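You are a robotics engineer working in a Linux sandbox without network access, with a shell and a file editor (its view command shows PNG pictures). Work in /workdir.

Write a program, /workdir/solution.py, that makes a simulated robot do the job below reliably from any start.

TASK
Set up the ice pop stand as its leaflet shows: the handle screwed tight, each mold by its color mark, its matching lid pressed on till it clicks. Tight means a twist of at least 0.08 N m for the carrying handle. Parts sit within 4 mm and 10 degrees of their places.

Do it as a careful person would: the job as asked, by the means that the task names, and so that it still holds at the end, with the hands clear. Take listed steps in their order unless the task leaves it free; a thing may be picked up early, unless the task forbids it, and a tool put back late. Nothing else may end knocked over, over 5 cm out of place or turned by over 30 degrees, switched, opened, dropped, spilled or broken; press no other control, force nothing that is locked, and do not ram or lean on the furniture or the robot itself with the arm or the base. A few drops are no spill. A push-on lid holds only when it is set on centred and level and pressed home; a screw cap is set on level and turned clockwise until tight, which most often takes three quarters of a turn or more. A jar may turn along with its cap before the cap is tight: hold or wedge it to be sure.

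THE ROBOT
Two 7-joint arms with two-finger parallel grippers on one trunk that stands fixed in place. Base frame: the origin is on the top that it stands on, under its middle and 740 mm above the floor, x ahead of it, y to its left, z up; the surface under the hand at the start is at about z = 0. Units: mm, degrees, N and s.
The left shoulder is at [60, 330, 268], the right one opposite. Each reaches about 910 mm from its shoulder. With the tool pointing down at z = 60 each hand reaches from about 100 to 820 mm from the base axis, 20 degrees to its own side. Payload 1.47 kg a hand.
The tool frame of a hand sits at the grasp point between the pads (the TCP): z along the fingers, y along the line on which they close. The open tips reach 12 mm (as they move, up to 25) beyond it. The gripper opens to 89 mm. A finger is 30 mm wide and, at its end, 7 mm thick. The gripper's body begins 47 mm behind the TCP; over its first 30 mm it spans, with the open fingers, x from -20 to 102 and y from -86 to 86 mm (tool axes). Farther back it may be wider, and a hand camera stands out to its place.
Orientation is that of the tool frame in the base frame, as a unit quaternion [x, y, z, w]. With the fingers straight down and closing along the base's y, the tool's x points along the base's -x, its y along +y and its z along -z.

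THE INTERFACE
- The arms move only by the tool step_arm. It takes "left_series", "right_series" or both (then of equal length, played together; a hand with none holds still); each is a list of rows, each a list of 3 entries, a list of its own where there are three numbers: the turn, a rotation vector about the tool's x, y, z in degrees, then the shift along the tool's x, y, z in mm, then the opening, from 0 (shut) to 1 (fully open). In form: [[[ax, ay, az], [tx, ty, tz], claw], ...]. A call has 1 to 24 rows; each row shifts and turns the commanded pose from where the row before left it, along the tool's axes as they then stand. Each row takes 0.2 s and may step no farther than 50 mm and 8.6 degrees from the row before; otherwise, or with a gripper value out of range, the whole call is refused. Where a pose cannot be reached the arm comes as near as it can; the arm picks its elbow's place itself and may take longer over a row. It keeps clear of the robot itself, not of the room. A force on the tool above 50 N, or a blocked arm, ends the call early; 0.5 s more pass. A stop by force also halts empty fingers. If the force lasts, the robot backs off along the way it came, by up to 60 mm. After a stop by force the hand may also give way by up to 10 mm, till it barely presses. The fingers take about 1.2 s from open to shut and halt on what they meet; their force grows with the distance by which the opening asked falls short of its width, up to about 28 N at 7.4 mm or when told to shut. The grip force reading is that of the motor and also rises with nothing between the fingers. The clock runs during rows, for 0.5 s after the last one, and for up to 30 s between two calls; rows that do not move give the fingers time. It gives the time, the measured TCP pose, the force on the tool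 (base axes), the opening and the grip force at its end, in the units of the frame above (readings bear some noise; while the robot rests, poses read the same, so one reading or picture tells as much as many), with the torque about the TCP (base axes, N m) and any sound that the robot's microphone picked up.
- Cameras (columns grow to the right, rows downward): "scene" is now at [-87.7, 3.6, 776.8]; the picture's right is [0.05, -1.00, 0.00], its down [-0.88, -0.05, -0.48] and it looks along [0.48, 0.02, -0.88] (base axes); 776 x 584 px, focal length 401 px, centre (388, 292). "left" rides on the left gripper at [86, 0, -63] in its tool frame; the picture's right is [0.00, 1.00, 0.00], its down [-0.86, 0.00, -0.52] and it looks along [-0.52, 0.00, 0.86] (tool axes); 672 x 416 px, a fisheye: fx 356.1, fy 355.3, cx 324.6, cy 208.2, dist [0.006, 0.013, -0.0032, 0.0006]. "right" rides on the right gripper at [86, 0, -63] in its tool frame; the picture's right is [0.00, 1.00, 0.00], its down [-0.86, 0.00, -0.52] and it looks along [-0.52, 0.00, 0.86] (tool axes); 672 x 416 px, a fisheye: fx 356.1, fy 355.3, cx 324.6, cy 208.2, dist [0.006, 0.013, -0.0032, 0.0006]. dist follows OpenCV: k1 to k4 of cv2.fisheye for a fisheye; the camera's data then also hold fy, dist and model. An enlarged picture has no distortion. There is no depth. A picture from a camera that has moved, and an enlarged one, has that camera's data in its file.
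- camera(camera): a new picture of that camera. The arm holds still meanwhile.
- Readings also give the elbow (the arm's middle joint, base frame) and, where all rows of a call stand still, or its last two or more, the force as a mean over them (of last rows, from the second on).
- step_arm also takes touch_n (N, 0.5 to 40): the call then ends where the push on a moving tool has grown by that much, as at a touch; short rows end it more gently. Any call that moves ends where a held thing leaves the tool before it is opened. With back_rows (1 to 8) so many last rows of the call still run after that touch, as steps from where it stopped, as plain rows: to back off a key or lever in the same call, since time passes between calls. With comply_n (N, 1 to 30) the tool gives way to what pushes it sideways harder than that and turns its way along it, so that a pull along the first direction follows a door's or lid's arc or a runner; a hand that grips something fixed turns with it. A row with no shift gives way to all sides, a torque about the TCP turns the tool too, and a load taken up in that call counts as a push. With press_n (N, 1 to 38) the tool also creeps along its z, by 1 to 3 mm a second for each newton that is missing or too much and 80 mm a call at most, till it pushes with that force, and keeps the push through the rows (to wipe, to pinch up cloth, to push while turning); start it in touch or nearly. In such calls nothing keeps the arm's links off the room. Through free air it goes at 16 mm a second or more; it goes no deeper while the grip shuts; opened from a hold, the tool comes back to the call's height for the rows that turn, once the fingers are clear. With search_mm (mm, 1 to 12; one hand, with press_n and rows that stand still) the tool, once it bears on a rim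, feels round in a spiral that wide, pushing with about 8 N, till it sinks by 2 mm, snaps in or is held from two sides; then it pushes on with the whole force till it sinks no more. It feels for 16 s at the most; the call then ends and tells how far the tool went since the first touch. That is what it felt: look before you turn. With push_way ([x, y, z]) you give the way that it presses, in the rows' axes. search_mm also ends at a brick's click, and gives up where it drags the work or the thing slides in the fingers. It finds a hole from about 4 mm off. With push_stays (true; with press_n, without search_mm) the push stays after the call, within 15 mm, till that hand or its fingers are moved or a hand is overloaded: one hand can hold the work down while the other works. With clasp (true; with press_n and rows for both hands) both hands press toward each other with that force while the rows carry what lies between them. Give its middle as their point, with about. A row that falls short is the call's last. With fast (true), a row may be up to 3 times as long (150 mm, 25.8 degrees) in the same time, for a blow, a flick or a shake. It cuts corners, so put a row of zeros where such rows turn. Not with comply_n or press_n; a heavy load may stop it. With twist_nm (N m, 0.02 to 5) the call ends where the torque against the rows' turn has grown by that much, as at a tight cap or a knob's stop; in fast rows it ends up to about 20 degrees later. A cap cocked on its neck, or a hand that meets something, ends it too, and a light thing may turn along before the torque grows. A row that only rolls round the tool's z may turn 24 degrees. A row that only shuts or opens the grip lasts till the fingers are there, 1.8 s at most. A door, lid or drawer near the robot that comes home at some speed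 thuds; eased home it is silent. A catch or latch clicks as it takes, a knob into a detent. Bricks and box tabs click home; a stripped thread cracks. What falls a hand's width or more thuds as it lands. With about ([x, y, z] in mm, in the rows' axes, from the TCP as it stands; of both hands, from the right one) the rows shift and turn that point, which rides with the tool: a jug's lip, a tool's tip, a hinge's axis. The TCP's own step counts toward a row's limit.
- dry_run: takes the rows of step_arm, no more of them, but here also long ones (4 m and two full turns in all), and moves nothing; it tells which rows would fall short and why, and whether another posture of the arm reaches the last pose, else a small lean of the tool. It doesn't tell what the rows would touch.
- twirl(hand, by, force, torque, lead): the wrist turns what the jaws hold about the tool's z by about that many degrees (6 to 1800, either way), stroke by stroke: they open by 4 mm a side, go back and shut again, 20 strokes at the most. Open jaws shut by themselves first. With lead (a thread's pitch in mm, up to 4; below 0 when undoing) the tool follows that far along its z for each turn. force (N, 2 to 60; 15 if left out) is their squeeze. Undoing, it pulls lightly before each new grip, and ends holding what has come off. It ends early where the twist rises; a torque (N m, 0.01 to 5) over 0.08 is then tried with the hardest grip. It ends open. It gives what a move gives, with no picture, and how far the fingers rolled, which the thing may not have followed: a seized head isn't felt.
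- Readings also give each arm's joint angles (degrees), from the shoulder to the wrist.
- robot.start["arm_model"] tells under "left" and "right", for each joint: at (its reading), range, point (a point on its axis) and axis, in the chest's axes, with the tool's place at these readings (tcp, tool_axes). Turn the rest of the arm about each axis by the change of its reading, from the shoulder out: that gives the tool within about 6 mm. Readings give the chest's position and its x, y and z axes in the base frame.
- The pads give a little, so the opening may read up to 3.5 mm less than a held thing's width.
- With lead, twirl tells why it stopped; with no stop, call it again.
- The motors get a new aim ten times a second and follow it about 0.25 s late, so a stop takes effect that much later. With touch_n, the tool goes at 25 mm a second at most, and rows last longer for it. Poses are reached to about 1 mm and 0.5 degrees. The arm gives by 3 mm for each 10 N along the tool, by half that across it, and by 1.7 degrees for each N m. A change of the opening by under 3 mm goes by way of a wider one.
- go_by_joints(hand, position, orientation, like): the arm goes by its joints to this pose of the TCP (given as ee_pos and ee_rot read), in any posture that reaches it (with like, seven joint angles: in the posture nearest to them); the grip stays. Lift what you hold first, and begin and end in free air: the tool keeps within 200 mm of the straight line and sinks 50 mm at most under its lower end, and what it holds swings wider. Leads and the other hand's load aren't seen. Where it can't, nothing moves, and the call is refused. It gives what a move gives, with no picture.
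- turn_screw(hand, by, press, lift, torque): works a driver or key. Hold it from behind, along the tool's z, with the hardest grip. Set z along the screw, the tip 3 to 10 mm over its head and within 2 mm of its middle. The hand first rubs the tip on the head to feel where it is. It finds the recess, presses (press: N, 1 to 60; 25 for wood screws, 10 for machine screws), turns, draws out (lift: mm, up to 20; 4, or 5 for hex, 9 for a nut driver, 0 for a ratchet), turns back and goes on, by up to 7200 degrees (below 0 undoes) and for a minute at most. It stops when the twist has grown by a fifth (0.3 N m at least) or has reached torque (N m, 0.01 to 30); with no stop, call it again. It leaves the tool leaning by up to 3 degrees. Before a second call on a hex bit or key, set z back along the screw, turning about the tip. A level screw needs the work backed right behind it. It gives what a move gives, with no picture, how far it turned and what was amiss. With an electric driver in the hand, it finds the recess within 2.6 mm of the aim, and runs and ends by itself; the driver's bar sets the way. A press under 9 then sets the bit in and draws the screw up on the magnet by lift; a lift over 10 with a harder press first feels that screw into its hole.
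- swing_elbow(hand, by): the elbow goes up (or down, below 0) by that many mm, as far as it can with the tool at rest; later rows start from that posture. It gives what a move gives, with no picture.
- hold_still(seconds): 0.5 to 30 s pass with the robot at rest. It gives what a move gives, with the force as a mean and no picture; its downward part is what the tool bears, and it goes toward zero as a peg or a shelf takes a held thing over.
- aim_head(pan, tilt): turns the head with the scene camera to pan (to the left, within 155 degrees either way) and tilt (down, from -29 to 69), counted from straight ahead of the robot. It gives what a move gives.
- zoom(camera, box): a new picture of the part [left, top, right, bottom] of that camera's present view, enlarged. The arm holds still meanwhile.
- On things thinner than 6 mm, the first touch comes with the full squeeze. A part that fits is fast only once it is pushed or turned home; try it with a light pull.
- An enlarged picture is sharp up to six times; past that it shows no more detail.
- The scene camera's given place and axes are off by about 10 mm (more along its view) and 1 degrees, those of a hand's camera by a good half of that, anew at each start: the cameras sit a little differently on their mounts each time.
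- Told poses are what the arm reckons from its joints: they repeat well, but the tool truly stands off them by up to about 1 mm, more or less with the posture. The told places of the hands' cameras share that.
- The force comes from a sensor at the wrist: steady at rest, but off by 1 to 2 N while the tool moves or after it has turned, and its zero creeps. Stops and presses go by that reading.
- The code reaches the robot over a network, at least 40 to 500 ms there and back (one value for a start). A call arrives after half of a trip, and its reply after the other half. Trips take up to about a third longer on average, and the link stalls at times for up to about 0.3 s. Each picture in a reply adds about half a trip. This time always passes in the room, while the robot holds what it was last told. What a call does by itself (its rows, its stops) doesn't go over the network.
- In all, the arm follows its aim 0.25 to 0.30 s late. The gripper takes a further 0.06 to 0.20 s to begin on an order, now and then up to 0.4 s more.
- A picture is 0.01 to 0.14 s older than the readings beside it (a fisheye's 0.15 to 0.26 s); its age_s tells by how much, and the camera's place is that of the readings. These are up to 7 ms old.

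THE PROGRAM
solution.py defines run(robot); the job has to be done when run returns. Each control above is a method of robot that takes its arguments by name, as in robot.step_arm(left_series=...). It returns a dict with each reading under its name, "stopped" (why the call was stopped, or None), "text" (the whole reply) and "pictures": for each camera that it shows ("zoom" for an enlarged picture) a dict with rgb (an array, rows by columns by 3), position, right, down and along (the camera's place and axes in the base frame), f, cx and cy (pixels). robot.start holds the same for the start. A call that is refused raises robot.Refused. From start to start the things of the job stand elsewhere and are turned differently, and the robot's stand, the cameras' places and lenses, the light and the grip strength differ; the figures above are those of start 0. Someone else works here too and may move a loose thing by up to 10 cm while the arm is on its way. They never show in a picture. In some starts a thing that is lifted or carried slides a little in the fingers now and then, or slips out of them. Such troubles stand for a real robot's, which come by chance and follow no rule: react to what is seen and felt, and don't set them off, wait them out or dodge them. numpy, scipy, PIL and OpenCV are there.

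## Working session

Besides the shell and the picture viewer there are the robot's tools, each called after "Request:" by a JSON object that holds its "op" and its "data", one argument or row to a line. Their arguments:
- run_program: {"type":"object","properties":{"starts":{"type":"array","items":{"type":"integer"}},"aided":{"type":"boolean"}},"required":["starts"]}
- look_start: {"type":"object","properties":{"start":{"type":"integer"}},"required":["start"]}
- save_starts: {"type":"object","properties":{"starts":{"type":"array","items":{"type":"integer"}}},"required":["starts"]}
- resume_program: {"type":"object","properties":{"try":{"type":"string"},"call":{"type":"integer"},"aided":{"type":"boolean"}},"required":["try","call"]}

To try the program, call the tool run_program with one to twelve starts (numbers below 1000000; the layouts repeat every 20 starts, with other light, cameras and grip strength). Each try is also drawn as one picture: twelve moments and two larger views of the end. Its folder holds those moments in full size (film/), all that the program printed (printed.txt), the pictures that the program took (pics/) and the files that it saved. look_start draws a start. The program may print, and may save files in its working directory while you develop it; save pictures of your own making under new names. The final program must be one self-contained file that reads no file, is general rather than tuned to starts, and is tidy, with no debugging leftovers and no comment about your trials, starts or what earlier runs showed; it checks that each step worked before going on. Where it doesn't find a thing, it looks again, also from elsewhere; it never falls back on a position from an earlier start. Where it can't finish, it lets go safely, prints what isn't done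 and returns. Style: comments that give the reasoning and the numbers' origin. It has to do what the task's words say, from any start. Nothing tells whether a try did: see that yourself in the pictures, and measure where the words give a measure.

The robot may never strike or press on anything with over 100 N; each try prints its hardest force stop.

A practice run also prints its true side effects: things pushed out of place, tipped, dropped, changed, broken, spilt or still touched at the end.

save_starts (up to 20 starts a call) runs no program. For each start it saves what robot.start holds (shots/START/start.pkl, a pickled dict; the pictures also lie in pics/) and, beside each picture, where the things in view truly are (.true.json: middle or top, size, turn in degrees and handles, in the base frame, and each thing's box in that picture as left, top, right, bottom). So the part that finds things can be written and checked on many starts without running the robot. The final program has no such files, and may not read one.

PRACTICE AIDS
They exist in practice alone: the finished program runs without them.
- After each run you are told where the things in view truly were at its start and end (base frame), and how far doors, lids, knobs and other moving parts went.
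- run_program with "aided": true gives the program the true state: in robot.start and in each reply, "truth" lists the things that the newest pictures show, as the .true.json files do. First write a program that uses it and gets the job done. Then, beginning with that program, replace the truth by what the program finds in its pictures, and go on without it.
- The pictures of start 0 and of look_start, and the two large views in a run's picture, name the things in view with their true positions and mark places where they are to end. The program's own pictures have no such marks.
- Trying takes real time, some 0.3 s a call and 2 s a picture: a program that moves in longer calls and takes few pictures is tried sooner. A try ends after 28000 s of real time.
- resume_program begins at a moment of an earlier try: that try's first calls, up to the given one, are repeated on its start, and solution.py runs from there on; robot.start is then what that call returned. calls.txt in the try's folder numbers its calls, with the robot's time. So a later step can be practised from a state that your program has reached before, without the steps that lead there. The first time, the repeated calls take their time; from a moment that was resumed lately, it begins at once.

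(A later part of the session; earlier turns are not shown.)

```bash
cd /workdir && cat src/60_survey.py
```

```text
# ---------------------------------------------------------------------------
# Finding things
# ---------------------------------------------------------------------------

WORK_AREA = (90.0, 600.0), (-440.0, 440.0)
WIDE_AREA = (-60.0, 720.0), (-620.0, 620.0)     # as far as a hand can pick something up
SURE = 0.6      # support of a fit that is believed: wrong ones mostly get under 0.4
FAIR = 0.52     # just over what a mold gets that has slid along its own length
LIKELY = 0.4    # enough where there is other evidence, or where a closer look will follow
FLAT = (3, 3, 0.3, 0.1, 0.1, 3)     # spread of a thing that can only slide on what it stands on
ANYHOW = (5, 5, 5, 8, 8, 8)
# How parts come to rest, as turns about their z and then their y; the usual way first.
RESTING = {"mold": ((0, -88.6), (90, -87.3), (0, 0), (0, 180)),
           "lid": ((0, 77), (0, 103), (90, 70), (90, 109)),
           "handle": ((0, 0), (0, 86))}


def resting(part, spot, way, yaw):
    """A part that rests in one of its ways with its middle over a spot of the ground."""
    pose = turn(z=yaw) @ turn(y=way[1]) @ turn(z=way[0]) @ shift(z=-MIDDLES[part.kind])
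    return shift(*spot) @ shift(z=-carry(pose, np.concatenate(part.shape))[:, 2].min()) @ pose


def turned(part, pose, *change):
    """A part's pose turned about its middle by a rotation vector in the base's axes."""
    return nudge(pose, np.array([0, 0, 0, *change]), part.middle(pose))


def corners_of(part, margin, pose=None):
    """Points round a part, to enlarge a picture to."""
    cube = grid(1, 1, 1, 1)
    points = np.concatenate([carry(solid, cube) for solid in (part.pose if pose is None else pose) @ part.solid])
    return (points[:, None] + margin * cube).reshape(-1, 3)


class Survey(Rig):
    """Knows where the parts are."""

    def __init__(self, robot):
        super().__init__(robot)
        self.stand, self.handle = Part("stand", "any"), Part("handle", None)
        self.molds = {colour: Part("mold", colour) for colour in LEAFLET_ORDER}
        self.lids = {colour: Part("lid", colour) for colour in LEAFLET_ORDER}
        self.parts = [self.stand, self.handle, *self.molds.values(), *self.lids.values()]
        self.seats = {}     # each colour's row and column in the stand
        self.rack = None
        self.first_looks = {}   # each area as the head saw it before anything was touched

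    def base_of(self, part):
        """What a part is fitted to."""
        return self.molds[part.colour] if part.kind == "lid" else self.stand

    def seat(self, part):
        """The part's pose when it is fitted, but for half turns."""
        if part.kind == "mold":
            row, column = self.seats[part.colour]
            return self.stand.pose @ shift(row * SLOT_ROW, column * SEAT_PITCH, MOLD_LENGTH - SLOT_DEPTH)
        return self.base_of(part).pose

    def finder(self, part, views):
        return Finder(views, part.shape, part.colour, self.things([part]))

    def overview(self, area=WORK_AREA):
        """An area as the head sees it, with the arms out of the way."""
        for arm in sorted(self.arms, key=lambda arm: -arm.sign * arm.pose[1, 3]):
            self.retire(arm)
        return self.look(None, np.array(list(itertools.product(*area, (0, 100)))))

    def close_views(self, points, count):
        """Views of some points from the empty hands, from directions at least 35 degrees apart."""
        middle, views = (points.min(0) + points.max(0)) / 2, []
        for arm in sorted(self.arms, key=lambda arm: -arm.sign * middle[1]):
            for slant, yaw in itertools.product((30, 10, 45), (0, 180, 90, 135, 45, 240, 300)):
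                if len(views) == count or arm.load:
                    break
                goal = viewpoint(middle, yaw * arm.sign, slant, 290)
                eye = carry(goal, CAMERA_IN_TOOL)
                if (all(angle_between(eye - middle, view.origin - middle) > 35 for view in views)
                        and not blocked(eye, middle[None] + (0, 0, 15), self.fixtures + TRUNK)[0]
                        and self.hand_room([goal], arm.width) > 25 and self.reach(arm, [goal])):
                    self.retire(self.other(arm))
                    self.travel(arm, goal)
                    views.append(self.look(arm, points))
        return views

    def side_view(self, helper, part):
        """A held part as the other hand sees it from its end of the stand: one view, or none."""
        for swing, slant in itertools.product((0, 20, -20, 40, -40, 55, -55), (60, 45)):
            goal = viewpoint(part.middle(), heading(self.stand.pose) - 90 * helper.sign + swing, slant, 340)
            track = self.hand_room([goal], helper.width) > 25 and self.reach(helper, [goal])
            if track and self.arm_room(helper, [goal], track) > 20:
                with contextlib.suppress(Trouble):
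                    self.travel(helper, goal)
                    view = self.look(helper, corners_of(part, 35))
                    self.retire(helper)
                    return [view]
        return []

    # -- The first look

    def survey(self):
        for part in self.parts:
            part.pose = None
        for arm in self.arms:
            self.grip(arm, FULLY_OPEN)
        scene = self.overview()
        self.stand.pose = self.find_stand(scene)
        self.find_rack([scene])
        views = [view for arm in self.arms for view in self.calibrate_hand(arm)]
        scene = self.overview()
        self.calibrate_head(scene)
        self.first_looks = {WORK_AREA: scene, WIDE_AREA: self.overview(WIDE_AREA)}
        self.read_marks(views)
        self.find_rack(views + [scene])
        for mold in self.molds.values():
            self.find_mold(mold, views + [scene])
        self.find_handle(views + [scene])

    def find_stand(self, view):
        marks = Finder([view], SHAPES["stand"], "any")
        seeds = [shift(*spot) @ turn(z=yaw) for spot in grid(60, 120, 180) + (270, 0, STAND_TOP)
                 for yaw in range(-90, 90, 9)]
        found = marks.search(seeds, grid(6, 30, 30), 6)[:4]
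        seeds = [pose @ turn(z=yaw) for _, pose in found for yaw in (-6, -3, 0, 3, 6)]
        support, pose = marks.best(seeds, grid(2, 6, 6), 2, (5, 5, 20, 0.1, 0.1, 3))
        if support < SURE:
            raise Trouble("the stand was not found")
        # The scale tells the head's error, not the stand's height: back along the line of sight.
        sight = pose[:3, 3] - view.origin
        return shift(*(view.origin + sight * (STAND_TOP - view.origin[2]) / sight[2])) @ turn(z=heading(pose))

    def sighting(self, view):
        """The stand as one view shows it whose camera may be off: (support, pose)."""
        seeds = [self.stand.pose @ shift(z=up) @ turn(z=yaw) for yaw in (-2, 0, 2) for up in range(-24, 25, 8)]
        return self.finder(self.stand, [view]).best(seeds, grid(3, 42, 42), 3, (10, 10, 15, 1.5, 1.5, 2), tries=3)

    def calibrate_hand(self, arm):
        """Look at the marks from near and far and from three sides to learn the mount's error.

        The handle isn't found yet, so only over the stand does the hand go below its height.
        """
        views, sightings = [], []
        for yaw, slant, away in ((180, 30, 290), (90, 35, 260), (0, 31, 165), (0, 5, 270)):
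            goal = viewpoint(self.stand.pose[:3, 3], yaw * arm.sign, slant, away)
            if self.hand_room([goal], arm.width) > 20 and self.reach(arm, [goal]):
                self.travel(arm, goal)
                view = self.look(arm)
                support, pose = self.sighting(view)
                if support > 0.7:
                    views.append(view)
                    sightings.append(pose)
        self.retire(arm)
        if len(views) < 3:
            raise Trouble(f"the {arm.side} camera did not find the stand")
        # The second hand is tied to the first one's result, so that the two agree.
        spread = (30, 30, 0.3, 3) if arm is self.arms[0] else (0.7, 0.7, 0.3, 0.3)
        error, pose, slack = calibrate(views, sightings, self.stand.pose, spread)
        if slack > 1.2:
            raise Trouble("the stand moved while it was looked at")
        self.cameras[arm.side].error, self.stand.pose = error, pose
        return views

    def calibrate_head(self, view):
        support, pose = self.sighting(view)
        if support < SURE:
            raise Trouble("the head did not find the stand")
        self.cameras["scene"].error = calibrate([view], [pose], self.stand.pose, (0.3, 0.3, 0.3, 0.2))[0]

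    def read_marks(self, views):
        """Give each colour the seat whose mark shows it best."""
        score = np.zeros((6, 6))
        for view in views:
            shares = view.shares()
            for seat, (row, column) in enumerate(SEATS):
                points = carry(self.stand.pose, grid(2, 2, 12) + (row * MARK_ROW, column * SEAT_PITCH, 0))
                uv = view.project(points)[None]
                seen = view.shows(uv) & ~blocked(view.origin, points, self.things([self.stand]) + view.hands)
                score[:, seat] += [np.mean(sample(shares[colour], uv) * seen) for colour in LEAFLET_ORDER]
        seats = linear_sum_assignment(-score)[1]
        if score[range(6), seats].min() < 1.0:
            raise Trouble("the stand's marks could not be read")
        self.seats = {colour: SEATS[seat] for colour, seat in zip(LEAFLET_ORDER, seats)}

    def find_rack(self, views):
        """Find the rack by the six lids' plates, and then each lid in it."""
        plates = Finder(views[-1:], [SHAPES["lid"][0] + (x, y, 0) for x, y in RACK_PLACES], "any")
        seeds = [shift(*spot) @ turn(z=yaw) for spot in grid(60, 120, 120) + (400, 0, RACK_TOP) for yaw in (-8, 0, 8)]
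        support, self.rack = plates.best(seeds, grid(4, 32, 32), 4, (5, 5, 0.1, 0.1, 0.1, 4))
        if support < LIKELY:
            raise Trouble("the rack was not found")
        self.fixtures = [self.rack @ RACK, self.rack @ LEAFLET]
        places = [self.rack @ shift(x, y) for x, y in RACK_PLACES]
        for lid in self.lids.values():
            lid.pose = None
        for lid in self.lids.values():
            support, pose = self.finder(lid, views).best(places, grid(2, 6, 6), 2, (4, 4, 0.5, 0.5, 0.5, 4), tries=1)
            lid.pose = pose if support > LIKELY else None

    def ground(self, area, step):
        """A map of points on what a part could lie on: the stand, the rack, or else a board."""
        x, y = np.meshgrid(np.arange(*area[0], step), np.arange(*area[1], step), indexing="ij")
        points = np.stack([x, y, np.full_like(x, BOARD_TOP)], -1)
        for solid, top in ((self.stand.pose @ self.stand.solid[0], STAND_TOP), (self.rack @ RACK, RACK_TOP)):
            points[(np.abs(carry(inverse(solid), points)[..., :2]) < 1).all(-1), 2] = top
        return points

    def spots(self, part, view, area, before=None):
        """Places on the ground where a view shows a part's colour, or differs from a view before.

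        The handle has no colour: with no view from before it may be anywhere.
        """
        if not part.colour and before is None:
            return self.ground(area, 56.0).reshape(-1, 3)
        points = self.ground(area, 4.0) + (0, 0, 15)
        uv = view.project(points)
        amount = view.shows(uv)
        for solid in self.things([part, self.stand])[len(self.fixtures):] + view.hands:
            amount &= ~blocked(view.origin, points.reshape(-1, 3), [solid]).reshape(amount.shape)
        if part.colour:
            amount = amount * sample(view.likeness(part.colour, 1.0), uv)
        if before is not None:
            uv_before = before.project(points)
            change = np.abs(sample(view.likeness(None, 1.0), uv) - sample(before.likeness(None, 1.0), uv_before)).max(2)
            # Grain and soft shadows change a pixel by under 0.05 of white.
            amount = amount * np.clip(10 * change * before.shows(uv_before) - 0.5, 0.35 if part.colour else 0, 1)
        return patches(amount, points, 6 if part.colour else 12) - (0, 0, 15)

    def candidates(self, part, views, spots, ways, within=28):
        """Poses at which views may show a part at rest near some spots: the best at each place,
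        the best first."""
        step, twist = (4.0, 12) if part.colour else (3.0, 8)
        # Upright, the handle looks the same from all sides and the others after a half turn.
        upright_yaws = range(0, 180, twist) if part.colour else (0,)
        shapes = [resting(part, (0, 0, 0), way, yaw) for way in ways
                  for yaw in (range(0, 360, twist) if way[1] % 180 else upright_yaws)]
        spots = spots[views[-1].shows(views[-1].project(spots))]
        seeds, found = [shift(*spot) @ shape for spot in spots for shape in shapes], []
        for _, pose in self.finder(part, views).search(seeds, grid(step, within, within), step):
            if len(found) < 6 and all(np.linalg.norm(part.middle(pose) - part.middle(known)) > 25 for known in found):
                found.append(pose)
        return found

    def find_at_rest(self, part, views, seeds):
        part.pose = None
        if seeds:
            support, pose = self.finder(part, views).best(seeds, grid(2, 8, 8), 2, (5, 5, 1, 0.1, 0.1, 6), tries=4)
            part.pose = pose if support > LIKELY else None

    def find_mold(self, mold, views):
        """Look for a mold on its flat side; the last view is the head's. From afar its taper
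        hardly shows, so it is tried both ways round."""
        found = self.candidates(mold, views[-1:], self.spots(mold, views[-1], WORK_AREA), RESTING["mold"][:1])
        self.find_at_rest(mold, views, [turned(mold, pose, 0, 0, yaw) for pose in found[:2] for yaw in (0, 180)])

    def find_handle(self, views):
        """Look for the upright handle everywhere. It takes all views to tell it from stray edges."""
        spots = self.ground(WORK_AREA, 28.0).reshape(-1, 3)
        self.find_at_rest(self.handle, views, self.candidates(self.handle, views, spots, RESTING["handle"][:1], 14))

    # -- Looking again

    def sight(self, part, views, spread, needed=SURE):
        """Bring a part's pose up to date; tells whether it is still about where it was."""
        frame, finder = shift(*part.middle()), self.finder(part, views)
        support, pose = finder.fit(part.pose, spread, frame)
        if support < 0.75:
            seeds = [turned(part, part.pose, 0, 0, yaw) for yaw in (-8, -4, 0, 4, 8)]
            other_support, other = finder.best(seeds, grid(2, 12, 12), 2, spread, frame)
            if other_support > support + 0.05:
                support, pose = other_support, other
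        if support < needed:
            return False
        if part is self.stand:
            for other in self.parts:
                if other.fitted:
                    other.pose = pose @ inverse(part.pose) @ other.pose
        part.pose = pose
        return True

    def in_place(self, part, views):
        """Whether views, or else closer ones from elsewhere, show a part within 4 mm and 6 degrees
        of its seat. If not, its pose is what they do show."""
        seat = self.seat(part)
        for again in (False, True):
            part.pose = seat
            if again:
                views = self.close_views(corners_of(part, 30), 2)
            if not self.sight(part, views, (1.5, 1.5, 1.5, 2, 2, 2), LIKELY):
                part.pose = None
            elif distance(part.pose, seat) < 4 and angle_between(part.pose[:3, 2], seat[:3, 2]) < 6:
                part.pose = seat
                return True
        return False

    def pin_to_stand(self, view):
        """Shift a view's camera so that it shows the slots where the stand is held to be. What it
        then measures near the stand is free of the errors of arm and mount."""
        support, pose = Finder([view], SLOTS, None, self.things([self.stand])).fit(
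            self.stand.pose, (2, 2, 0.1, 0.1, 0.1, 0.5), reach=2.5)
        if support < SURE:
            raise Trouble("the stand is not where it was")
        view.origin = view.origin - (pose - self.stand.pose)[:3, 3]

    def sight_load(self, arm, views):
        """Measure how a held part sits: between the pads it slides and swivels, but stays centred."""
        part, pads = arm.load, arm.pose @ shift(z=PAD_MIDDLE)
        finder, spread = self.finder(part, views), (2, 0.7, 2, 3, 4, 3)
        support, pose = finder.fit(part.pose, spread, pads)
        if support < 0.75:
            seeds = [pads @ turn(y=swivel) @ inverse(pads) @ part.pose for swivel in range(-45, 46, 5)]
            other_support, other = finder.best(seeds, grid(2, x=20, z=24) @ pads[:3, :3].T, 2, spread, pads, tries=3)
            if other_support > support + 0.05:
                support, pose = other_support, other
        if support < LIKELY:
            raise Trouble(f"the {part.name} is not seen in the {arm.side} hand")
        part.pose, arm.hold = pose, inverse(arm.pose) @ pose

    def follow(self, group, frame, view):
        """How a group of parts that stand on one thing has slid, as a motion; None if it is not seen."""
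        shape = [carry(inverse(frame) @ part.pose, points) for part in group if part.colour for points in part.shape]
        colours = {part.colour for part in group if part.colour}
        finder = Finder([view], shape, colours.pop() if len(colours) == 1 else "any")
        support, pose = finder.fit(frame, FLAT)
        if support < SURE:
            seeds = [shift(*spot) @ frame @ turn(z=yaw) for spot in grid(52, 104, 104) for yaw in range(-48, 49, 6)]
            found = finder.search(seeds, grid(4, 28, 28), 4)[:4]
            seeds = [pose @ turn(z=yaw) for _, pose in found for yaw in (-3, 0, 3)]
            support, pose = finder.best(seeds, grid(2, 4, 4), 2, FLAT, tries=4)
        return pose @ inverse(frame) if support > FAIR else None

    def look_round(self):
        """See anew where everything is. A loose part that is not where it was counts as lost."""
        scene = self.overview()
        group = [self.stand] + [part for part in self.parts if part.fitted]
        motion = self.follow(group, self.stand.pose, scene)
        if motion is None:
            raise Trouble("the stand was not found")
        for part in group:
            part.pose = motion @ part.pose
        loose = [part for part in self.parts if part not in group + [arm.load for arm in self.arms]
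                 and part.pose is not None]
        racked = [part for part in loose if part.kind == "lid" and gap(part.pose @ part.solid, self.rack @ RACK) < -20]
        motion = self.follow(racked, self.rack, scene) if racked else None
        if motion is not None:
            self.rack, self.fixtures[0] = motion @ self.rack, motion @ self.fixtures[0]
            for lid in racked:
                lid.pose = motion @ lid.pose
        for part in loose:
            known = part.pose
            if not self.sight(part, [scene], FLAT, FAIR):
                part.pose = None
                if part.kind == "mold":
                    self.find_mold(part, [scene])
            elif distance(part.pose, known) < 6:    # the head is no surer than that
                part.pose = known

    def locate(self, part, guess):
        """Go and look at a place, and try the part there in every attitude: (support, pose)."""
        views = self.close_views(part.middle(guess) + grid(70, 70, 70, 70), 3)
        if len(views) < 2:
            return 0.0, guess
        finder = self.finder(part, views)
        support, pose = finder.best([guess, turned(part, guess, 0, 0, 180)], grid(3, 15, 15, 15), 3, ANYHOW)
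        if support > 0.8:
            return support, pose
        seeds = [shift(*part.middle(guess)) @ turn(z=yaw) @ turn(y=tilt) @ turn(z=roll) @ shift(z=-MIDDLES[part.kind])
                 for tilt in range(0, 181, 18) for yaw in np.arange(0, 360, 18 / max(np.sin(np.radians(tilt)), 0.05))
                 for roll in range(0, 180 if part.colour else 1, 45)]
        seeds = [turned(part, seed, *change) for _, seed in finder.search(seeds, grid(6, 24, 24, 24), 6)[:6]
                 for change in grid(9, 9, 9, 9)]
        return max((support, pose), finder.best(seeds, grid(3, 6, 6, 6), 3, ANYHOW, tries=5), key=lambda fit: fit[0])

    def lookouts(self):
        """Views to seek a lost part in, each with its area and the same view from before, if any:
        from the head, then from the hands, which see what it can't."""
        for area in (WORK_AREA, WIDE_AREA):
            yield self.overview(area), area, self.first_looks[area]
        for y in (0, 260, -260):
            for view in self.close_views(grid(170, 170, 170) + (330, y, 0), 2):
                yield view, WIDE_AREA, None

    def hunt(self, part):
        """Find a lost part, however it lies."""
        tried = []
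        for view, area, before in self.lookouts():
            guesses = self.candidates(part, [view], self.spots(part, view, area, before), RESTING[part.kind])
            # It may also have dropped into its seat, or back to where it came from.
            guesses += [self.seat(part)] + ([] if part.home is None else [part.home])
            fits = [self.finder(part, [view]).fit(guess, ANYHOW) for guess in guesses]
            for support, guess in sorted(fits, key=lambda fit: -fit[0])[:2]:
                if support > 0.3 and all(np.linalg.norm(part.middle(guess) - spot) > 25 for spot in tried):
                    tried.append(part.middle(guess))
                    support, pose = self.locate(part, guess)
                    if support > SURE:
                        part.pose = pose
                        return
        raise Trouble(f"the {part.name} was not found")
```

```bash
cd /workdir && cat src/70_plan.py
```

```text
# ---------------------------------------------------------------------------
# Choosing grasps
# ---------------------------------------------------------------------------

# Heights along a part: where the pads' middle goes when it is taken by its top end, to be fitted,
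# or from the side, which leaves that end free for the other hand.
END_HOLD = {"mold": -6.0, "lid": 29.0, "handle": 137.0}
END_WIDTH = {"mold": 46.0, "lid": 22.0, "handle": 32.0}
SIDE_HOLD = {"mold": -55.0, "lid": -30.0, "handle": 70.0}
SIDE_WIDTH = {"mold": (42.0, 22.0), "lid": (11.0, 3.0), "handle": (12.0, 12.0)}     # along y, along x
# The way into the seat as (outward from the handle, up). It begins above the fitted parts, and a
# lid's plate, which would graze the knob, keeps outward till it is below it.
WAY_IN = {"mold": ((4, 100), (4, 60), (0, SLOT_DEPTH + 10), (0, 3)),
          "lid": ((5, 117), (5, STICK_LENGTH + 8), (3, STICK_LENGTH - 4), (0, 30), (0, 0)),
          "handle": ((0, 70), (0, STUD_HEIGHT + 8), (0, 0))}
AIR = 14.0      # the fingers come this much wider than a part,
WIDE = 18.0     # or this much, to a part in the other hand,
LOOSE = 7.0     # and let go this much wider: fitted molds are only 20 mm apart
BEST_FIT = 9.0  # the merit of a fitting with 6 mm of room all round and a good view


class Grasp:
    """The tool's pose in a part's frame, the width between the pads, and how little it is liked."""

    def __init__(self, tool, width, cost, at_end):
        self.tool, self.hold = tool, inverse(tool)
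        self.width, self.cost, self.at_end = width, cost, at_end


def end_grasps(kind):
    """From the top end. A hand that leans toward its camera keeps its body off the handle, 32 mm
    from the slots, and sees the part better; other leans are for where the arm can't do that."""
    choices = {"handle": itertools.product(range(0, 360, 45), (0,), (0,)),
               "mold": itertools.product((0, 180), (15, 20, 8, 3, -15, -22), (0, 5)),
               "lid": itertools.product((0, 180), (12, 20, 5, 0, -15, -22), (0,))}[kind]
    return [Grasp(shift(z=END_HOLD[kind] + higher) @ pointing_down(yaw, lean) @ shift(z=-PAD_MIDDLE),
                  END_WIDTH[kind], min(0.25 * abs(lean - 14), 4) + 0.2 * higher, True) for yaw, lean, higher in choices]


def side_grasps(part, floor=-np.inf):
    """From the side; leaning or rolled, they can get by a neighbour."""
    grasps = []
    for side, yaw, lean, roll in itertools.product(range(0, 360, 90), (0, 180), (0, 15, -15, 30, -30, 50, -50),
                                                   (0, 8, -8, 14, -14)):
        width = SIDE_WIDTH[part.kind][side // 90 % 2]
        tool = (shift(z=SIDE_HOLD[part.kind]) @ turn(z=side) @ turn(y=90) @ turn(x=roll) @ pointing_down(yaw, lean)
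                @ shift(z=8 - fingertip(width)))
        # The tips reach 8 mm past the axis, or as far as the floor lets them.
        tips = min(lowest(part.pose @ tool @ hand_boxes(opening)[:2]) for opening in (width, width + AIR))
        back = max(0.0, floor + 2.5 - tips) / max(0.5, -(part.pose @ tool)[2, 2])
        if back < 10:
            # With the camera on the side of the top end, it sees the other hand come.
            cost = 0.1 * abs(lean) + 0.25 * abs(roll) + (yaw == 180) + (width < SIDE_WIDTH[part.kind][0])
            grasps.append(Grasp(tool @ shift(z=-back), width, cost, False))
    return grasps


class Planner(Survey):
    """Picks, among many grasps and poses, those with room round them that the arms can reach."""

    def __init__(self, robot):
        super().__init__(robot)
        self.failed_grasps = []     # tool poses at which a pick went wrong

    def outward(self, part):
        return self.stand.pose[:3, 0] * self.seats.get(part.colour, (0,))[0]

    def way_in(self, part, hold, yaw):
        """The tool's poses on the way into the seat."""
        last = self.seat(part) @ turn(z=yaw) @ inverse(hold)
        return [shift(*(out * self.outward(part) + (0, 0, up))) @ last for out, up in WAY_IN[part.kind]]

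    def room_on(self, way, part, hold):
        """The least gap round a hand and its part on the way into the seat, and as it lets go."""
        return self.hand_room([way[0]] + stepped(way[0], way[1:], 10), END_WIDTH[part.kind] + LOOSE,
                              [part, self.base_of(part), self.stand], hold @ part.solid, STAND_TOP)

    def plan_fit(self, arm, part, hold):
        """The best turn of a held part in its seat: (merit, yaw), or None if it is not held for that."""
        pads = carry(inverse(hold), (0, 0, PAD_MIDDLE)) - (0, 0, END_HOLD[part.kind])
        if angle_between(hold[:3, 2], (0, 0, -1)) > 40 or np.abs(pads).max() > 15:
            return None
        options = []
        for yaw in (range(0, 360, 45) if part.kind == "handle" else (0, 180)):
            way = self.way_in(part, hold, yaw)
            room = self.room_on(way, part, hold)
            # From the outer side the camera sees the seat past the handle and the other row.
            facing = way[-1][:3, 0] @ (self.stand.pose[:3, 0] if part.kind == "handle" else self.outward(part))
            options.append((min(room, 6) + 3 * (abs(facing) if part.kind == "handle" else facing), room, yaw, way))
        for merit, room, yaw, way in sorted(options, key=lambda option: -option[0]):
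            if room > 1.5 and self.reach(arm, way):
                return merit, yaw
        return None

    def plan_pick(self, part):
        """The hand and grasp to take a part with: by its top end if that leads to the seat."""
        options, floor = [], carry(part.pose, np.concatenate(part.shape))[:, 2].min()
        for grasp in end_grasps(part.kind) + side_grasps(part, floor):
            tool = part.pose @ grasp.tool
            if angle_between(tool[:3, 2], (0, 0, -1)) < 50:
                poses = [shift(z=up) @ tool for up in range(90, -1, -15)]
                room = min(self.hand_room(poses, opening, [part], floor=floor)
                           for opening in (grasp.width + AIR, grasp.width))
                failures = sum(distance(tool, failed) < 15 and angle_between(tool[:3, 2], failed[:3, 2]) < 12
                               for failed in self.failed_grasps)
                if room > 1.0:
                    merit = min(room, 9) - grasp.cost + 20 * grasp.at_end - 6 * failures
                    options += [(merit + 0.02 * arm.sign * tool[1, 3], arm, grasp, poses) for arm in self.arms]
        best, takeovers = None, {}
        for merit, arm, grasp, poses in sorted(options, key=lambda option: -option[0]):
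            if best and best[0] >= merit + BEST_FIT:
                break
            if grasp.at_end:
                fitting = self.plan_fit(arm, part, grasp.hold)
            else:
                if arm not in takeovers:
                    fittings = [self.plan_fit(self.other(arm), part, end.hold) for end in end_grasps(part.kind)]
                    takeovers[arm] = max(filter(None, fittings), default=None)
                fitting = takeovers[arm]
            if fitting and (not best or merit + fitting[0] > best[0]) and self.reach(arm, poses):
                best = merit + fitting[0], arm, grasp
        if not best:
            raise Trouble(f"there is no room to take the {part.name}")
        return best[1:]

    def plan_hold(self, helper, way):
        """The tool's pose on the stand to hold it down, leaning away from the hand that turns the handle."""
        working = self.reach(self.other(helper), way)[-1]
        swept = np.array([way[-1] @ turn(z=roll) for roll in range(0, 360, 15)])[:, None] @ hand_boxes(48)
        options = []
        for end, yaw, lean in itertools.product((1, -1), range(-50, 51, 10), (50, 45, 55)):
            # The camera is on the upper, inner side; the tips' outer corner touches.
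            place = shift(0, 80 * end) @ turn(z=90 * end + yaw) @ pointing_down(0, -lean) @ shift(16, 0, -fingertip(0))
            poses = [shift(z=up) @ self.stand.pose @ place for up in (70, 40, 0)]
            room = min(self.hand_room(poses, 0, [self.stand, self.handle], floor=0), gap(poses[-1] @ hand_boxes(0), swept))
            if room > 3:
                options.append((min(room, 12) - 0.1 * abs(yaw) + 0.05 * helper.sign * poses[0][1, 3], place, poses))
        for _, place, poses in sorted(options, key=lambda option: -option[0]):
            track = self.reach(helper, poses)
            if track and self.arm_room(helper, poses[-1:], track[-1:], way[-1], working) > 3:
                return place
        raise Trouble("there is no room to hold the stand")

    def plan_handover(self, giver):
        """Where a part changes hands: the giver's pose, and the taker's grasp.

        That is by the top end. If the giver has that end but the part has slid, it is taken by
        the side, to be given back.
        """
        part, taker = giver.load, self.other(giver)
        given, options = inverse(giver.hold), []
        going = [given @ shift(z=-back) @ hand_boxes(giver.width + air) for back, air in ((0, 0), (0, AIR), (30, AIR))]
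        for grasp in end_grasps(part.kind) + [grasp for grasp in side_grasps(part) if grasp.cost < 2]:
            room = gap([grasp.tool @ shift(z=-back) @ hand_boxes(grasp.width + air)
                        for back, air in ((50, WIDE), (25, WIDE), (0, WIDE), (0, 0))], going)
            fitting = room > 3 and (self.plan_fit(taker, part, grasp.hold) if grasp.at_end else (-BEST_FIT, None))
            if fitting:
                options.append((fitting[0] + min(room, 10) / 2 - grasp.cost, grasp))
        places = sorted(itertools.product((200, 250, 300), (210, 130), (0, 25, -25), (0, 15, -15)),
                        key=lambda p: p[0] / 50 - p[1] / 100 + abs(p[2]) / 30 + abs(p[3]) / 15)
        for _, grasp in sorted(options, key=lambda option: -option[0]):
            # The hands come from above like the arms of a V, each from its own side.
            up, across = -given[:3, 2] - grasp.tool[:3, 2], (grasp.tool[:3, 2] - given[:3, 2]) * giver.sign
            frame = shift(*part.middle(np.eye(4)))
            frame[:3, :3] = np.transpose([v / np.linalg.norm(v) for v in (np.cross(across, up), across, up)])
            for height, side, yaw, tip in places:
                pose = shift(320, side * giver.sign, height) @ turn(z=yaw) @ turn(x=tip) @ inverse(frame)
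                gives = [pose @ given @ shift(z=-back) for back in (0, 60)]
                takes = [pose @ grasp.tool @ shift(z=-back) for back in (60, 0)]
                if self.hand_room(gives + takes, 60, [part]) < 20:
                    continue
                giving, taking = self.reach(giver, gives), self.reach(taker, takes)
                if giving and taking and self.arm_room(taker, takes[:1], taking[:1], gives[0], giving[0]) > 10:
                    return gives[0], grasp
        raise Trouble(f"there is no room to pass the {part.name} over")
```

```bash
cd /workdir && cat src/80_job.py
```

```text
# ---------------------------------------------------------------------------
# The job
# ---------------------------------------------------------------------------

ATTEMPTS = 8            # at one part
FAULTS = Trouble, ValueError, cv2.error     # a picture that can't be worked on is a trouble like any other
THREAD_PITCH = 1.25     # the stud is an M8
TWIST = 0.15            # N m: about twice what counts as tight


class Job(Planner):

    # -- Taking parts

    def pick(self, part):
        arm, grasp = self.plan_pick(part)
        self.retire(self.other(arm))
        self.grip(arm, grasp.width + AIR)
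        self.travel(arm, shift(z=85) @ part.pose @ grasp.tool, part.pose @ grasp.tool)
        # Look from above and once more from just over it: someone may have moved it meanwhile.
        part.home = part.pose
        for heights in ((42,), (36, 0)):
            if not self.sight(part, [self.look(arm, corners_of(part, 20))], (3, 3, 0.7, 0.1, 0.1, 3), FAIR):
                part.pose = None
                raise Trouble(f"the {part.name} is no longer there")
            if distance(part.pose, part.home) > 6:
                raise Trouble(f"the {part.name} is not quite where it was")
            goal = part.pose @ grasp.tool
            short = self.feel(arm, *[shift(z=up) @ goal for up in heights])
            if short > 5:
                break
        if short > 5 or not self.take(arm, part, grasp):
            self.failed_grasps.append(goal)
            self.move(arm, shift(z=60) @ arm.pose)
            raise Trouble(f"the fingers did not get round the {part.name}")
        self.move(arm, shift(z=90) @ arm.pose)
        return arm

    def take(self, arm, part, grasp):
        """Shut the fingers on a part, which centres it; if its width is wrong, open them again."""
        self.grip(arm, 0.0)
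        if abs(arm.width - grasp.width) > min(4.5, grasp.width / 2):
            self.grip(arm, grasp.width + AIR)
            return False
        hold = inverse(arm.pose) @ part.pose
        arm.load, arm.hold, arm.held_width = part, shift(y=-(hold @ grasp.tool)[1, 3]) @ hold, arm.width
        return True

    def hand_over(self, giver):
        part, taker = giver.load, self.other(giver)
        place, grasp = self.plan_handover(giver)
        self.travel(giver, place, place @ shift(z=-60))
        self.grip(taker, grasp.width + WIDE)
        self.travel(taker, part.pose @ grasp.tool @ shift(z=-60), part.pose @ grasp.tool)
        self.sight_load(giver, [self.look(giver), self.look(taker)])
        goal = part.pose @ grasp.tool
        way = [goal @ shift(z=-back) for back in (50, 25, 0)]
        if gap(np.array(way)[:, None] @ hand_boxes(taker.width), giver.hand()) < 1.5 or not taker.can_go(way):
            raise Trouble(f"the {part.name} has slid in the {giver.side} hand")
        short = self.feel(taker, *way)
        try:
            self.check_load(giver)
            if short > 5 or not self.take(taker, part, grasp):
                raise Trouble(f"the fingers did not get round the {part.name}")
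        except Trouble:
            self.move(taker, taker.pose @ shift(z=-60))
            raise
        giver.load = None
        self.grip(giver, giver.width + AIR)
        self.move(giver, giver.pose @ shift(z=-60))
        self.retire(giver)
        self.check_load(taker)
        return taker

    def settle(self, arm, goal, sideways):
        """Lower a held part the last bit by feel; if it lands on an edge, try to either side of that.
        Tells whether it came down to within 3 mm, or clicked."""
        clicks = self.clicks
        for off in (0, -2.5, 2.5, -5, 5):
            aim = shift(*(off * sideways)) @ goal
            self.feel(arm, shift(z=3) @ arm.pose, shift(z=10) @ aim, shift(z=-5) @ aim, force=5.0, stride=2.0)
            if (arm.pose - goal)[2, 3] < 3 or self.clicks > clicks:
                return True
        return False

    def put_back(self, arm):
        """Set a held part down where it was picked up: as it lay there, or else upright."""
        part = arm.load
        floor = carry(part.home, np.concatenate(part.shape))[:, 2].min()
        spot = *part.middle(part.home)[:2], floor
        uprights = [resting(part, spot, (0, 0), yaw) for yaw in range(0, 360, 45)]
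        for pose in [part.home, part.home @ turn(z=180)] + uprights:
            way = [shift(z=up) @ pose @ inverse(arm.hold) for up in (90, 45, 0)]
            if self.hand_room(way, arm.width + LOOSE, [part], floor=floor) > 0 and self.reach(arm, way):
                break
        else:   # in any attitude, as it is held
            way = [shift(*spot[:2], z) @ pointing_down(90 * arm.sign) for z in (260, 20)]
        self.retire(self.other(arm))
        self.travel(arm, *way)
        if self.feel(arm, shift(z=10) @ way[-1]) < 4:
            self.settle(arm, way[-1], way[-1][:3, 0] * (1, 1, 0))
        arm.load = None
        self.grip(arm, arm.width + LOOSE)
        self.move(arm, shift(z=80) @ arm.pose)

    # -- Fitting them

    def line_up(self, arm, yaw):
        """Look at the seat and the held part in one picture; gives the way in as it then is."""
        part = arm.load
        # A mold's own hand sees it nearly end on, where its gloss mirrors what is behind it.
        views = self.side_view(self.other(arm), part) if part.kind == "mold" else []
        view = self.look(arm)
        if not self.sight(self.stand, [view], FLAT):
            raise Trouble("the stand is not where it was")
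        self.sight_load(arm, views + [view])
        if part.kind == "lid" and not self.sight(self.base_of(part), [view], (1.5, 1.5, 0.1, 0.3, 0.3, 2), LIKELY):
            raise Trouble(f"the {part.colour} mold is not seen in its slot")
        way = self.way_in(part, arm.hold, yaw)
        if self.room_on(way, part, arm.hold) < 0.5 or not arm.can_go(way[1:]):
            raise Trouble(f"the {part.name} has slid in the {arm.side} hand")
        return way

    def back_out(self, arm, part, up):
        """Straight up out of the seat, then outward past the handle's knob."""
        self.move(arm, shift(z=30) @ arm.pose, shift(*(6 * self.outward(part) + (0, 0, up))) @ arm.pose)

    def let_go(self, arm):
        """Leave a part in its seat, and look whether it sits there."""
        part, arm.load = arm.load, None
        self.grip(arm, arm.width + LOOSE)
        self.back_out(arm, part, 70)
        part.fitted = self.in_place(part, [self.look(arm)])
        if not part.fitted:
            raise Trouble(f"the {part.name} is not seen in its place")

    def seat_mold(self, arm, yaw):
        mold, way = arm.load, self.line_up(arm, yaw)
        self.ease(arm, *way[:-1])
        entered = self.settle(arm, shift(z=SLOT_DEPTH - 11) @ way[-1], self.outward(mold))
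        # Only from deep in its slot does a mold drop home rather than topple.
        if not entered or self.feel(arm, level_with(arm.pose, way[-1]), force=8.0) > 6:
            raise Trouble(f"the {mold.name} stuck on its way into the slot")
        self.let_go(arm)

    def press_lid(self, arm, yaw):
        lid, clicks = arm.load, self.clicks
        # One look, from up high: lower down, the stick's tip is lost against a mold of its colour.
        way = self.line_up(arm, yaw)
        self.ease(arm, *way[:-1])
        if self.settle(arm, way[-1], self.outward(lid)):
            # A lid that is set on right clicks under a light touch; at 30 N its tab slides in the fingers.
            for force in (10, 16, 22):
                if self.clicks == clicks:
                    self.feel(arm, shift(z=-8) @ arm.pose, force=force, stride=2.0)
        if self.clicks == clicks:
            raise Trouble(f"the {lid.name} did not click")
        self.let_go(arm)

    def hold_stand(self, helper, way):
        """Press on one end of the stand with shut fingers, clear of the other hand's way in."""
        place = self.plan_hold(helper, way)
        self.grip(helper, 0.0)
        self.travel(helper, shift(z=70) @ self.stand.pose @ place, self.stand.pose @ place)
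        if not self.sight(self.stand, [self.look(helper)], FLAT):
            raise Trouble("the stand is not where it was")
        self.ease(helper, shift(z=10) @ self.stand.pose @ place)
        if not 2 < self.feel(helper, shift(z=-8) @ self.stand.pose @ place, force=3.0, stride=2.0) < 13:
            raise Trouble("the fingers did not meet the stand")
        self.call("step_arm", **{f"{helper.side}_series": [[[0, 0, 0], [0, 0, 0], 0.0]] * 4}, press_n=10,
                  push_stays=True, push_way=(helper.pose[:3, :3].T @ (0, 0, -1)).tolist())

    def stud_views(self):
        """The stud and what is just over it, enlarged, from both hands."""
        near = carry(self.stand.pose, grid(1, 1, 1, 1) * (22, 22, 30) + (0, 0, 25))
        views = [self.look(arm, near) for arm in self.arms]
        for view in views:
            self.pin_to_stand(view)
        return views

    def set_on_stud(self, arm, yaw):
        """Lower the socket over the stud; tells whether it went on.

        It has under 1 mm of play, which is about how well a move lands, so this may take a few
        goes. Once on, it sinks 7 mm to where the thread begins.
        """
        handle = arm.load
        self.ease(arm, self.line_up(arm, yaw)[1])
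        for go in range(8):
            self.sight_load(arm, self.stud_views())
            way = self.way_in(handle, arm.hold, yaw)
            if distance(arm.pose, way[1]) < 0.6 + 0.3 * go or go == 7:
                self.feel(arm, level_with(arm.pose, way[2]), force=3.0, stride=2.0)
                if (handle.pose - self.stand.pose)[2, 3] < STUD_HEIGHT - 4:
                    return True
            if go < 7:
                self.move(arm, way[1])
        return False

    def screw_handle(self, arm, yaw):
        handle = arm.load
        on = self.set_on_stud(arm, yaw)
        # The wrist turns about the tool's axis. If the handle has slid off that, and the stud
        # holds it up, take it anew.
        square = shift(z=END_HOLD["handle"] + 4) @ self.stand.pose @ pointing_down(heading(arm.pose) - heading(self.stand.pose))
        square = square @ shift(z=-PAD_MIDDLE)
        slid = np.linalg.norm((square - arm.pose)[:2, 3]) > 2 or misturn(square, arm.pose) > 2
        if slid and not on:
            raise Trouble("the handle did not go onto the stud")
        arm.load, handle.pose = None, self.seat(handle)
        if slid:
            self.grip(arm, END_WIDTH["handle"] + AIR)
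            self.move(arm, square)
        for _ in range(4):      # it takes three turns
            stop = self.call("twirl", hand=arm.side, by=720, torque=TWIST, lead=THREAD_PITCH)["stopped"] or ""
            if "torque" in stop:
                break
        arm.opening = arm.width
        seen = self.sight(handle, self.stud_views(), (0.5, 0.5, 2, 0.5, 0.5, 0.1))
        if "torque" in stop and seen and distance(handle.pose, self.stand.pose) < 2.5:
            handle.pose, handle.fitted = self.seat(handle), True
            self.back_out(arm, handle, 70)
            return
        if stop:    # it has stuck above its seat
            self.call("twirl", hand=arm.side, by=-1440, lead=-THREAD_PITCH)
            self.grip(arm, END_WIDTH["handle"] + AIR)
        raise Trouble("the handle did not screw home")

    # -- The whole

    def fit(self, part):
        """One attempt at a part, from wherever it is now."""
        arm = next((arm for arm in self.arms if arm.load is part), None)
        if not arm:
            if part.pose is None:
                self.hunt(part)
            arm = self.pick(part)
        for handovers in range(3):
            fitting = self.plan_fit(arm, part, arm.hold)
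            if fitting or handovers == 2:
                break
            arm = self.hand_over(arm)
        if not fitting:
            raise Trouble(f"there is no room to fit the {part.name}")
        yaw, helper = fitting[1], self.other(arm)
        try:
            if part is self.handle:
                self.hold_stand(helper, self.way_in(part, arm.hold, yaw))
            self.travel(arm, *self.way_in(part, arm.hold, yaw))
            {"handle": self.screw_handle, "mold": self.seat_mold, "lid": self.press_lid}[part.kind](arm, yaw)
        except Trouble:
            if arm.pose[2, 3] < 230:
                self.back_out(arm, part, 90)
            raise
        finally:
            if helper.pose[2, 3] < 100:
                self.move(helper, shift(z=70) @ helper.pose)

    def persist(self, part):
        """Attempts at a part, with a look round after each trouble."""
        failures = 0    # with the present grip; after three it is given up for a new one
        for attempt in range(ATTEMPTS):
            try:
                if failures >= 3:
                    self.empty_hands()
                    failures = 0
                if attempt:
                    self.look_round()
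                self.fit(part)
                return
            except FAULTS as fault:
                print(f"Trouble: {fault}.")
                failures = failures + 1 if any(arm.load for arm in self.arms) else 0
        self.empty_hands()

    def empty_hands(self):
        for arm in self.arms:
            if arm.load:
                self.put_back(arm)

    def assemble(self):
        """The handle, the molds and the lids, in the leaflet's order."""
        for part in self.parts[1:]:
            if not part.fitted and (part.kind != "lid" or self.base_of(part).fitted):
                self.persist(part)

    def inspect(self):
        """A last look at the whole. A lid in its place shows that its mold is in its own."""
        self.look_round()
        scene = self.look(None, corners_of(self.handle, 100, self.stand.pose))
        for part in self.parts[1:]:
            if part.fitted and not (part.kind == "mold" and self.lids[part.colour].fitted):
                part.fitted = self.in_place(part, [scene])

    def stand_down(self):
        self.empty_hands()
        for arm in self.arms:
            self.retire(arm)


def tried(step, times):
    """Do a step till it ends without a fault, so many times at most; tells whether it did."""
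    for _ in range(times):
        try:
            step()
            return True
        except FAULTS as fault:
            print(f"Trouble: {fault}.")
    return False


def run(robot):
    job = Job(robot)
    if tried(job.survey, 4) and tried(job.assemble, 1):
        tried(job.inspect, 2)
    tried(job.stand_down, 3)
    left = [part.name for part in job.parts[1:] if not part.fitted]
    print("Not done: " + ", ".join(left) if left else "All parts are fitted.")
```

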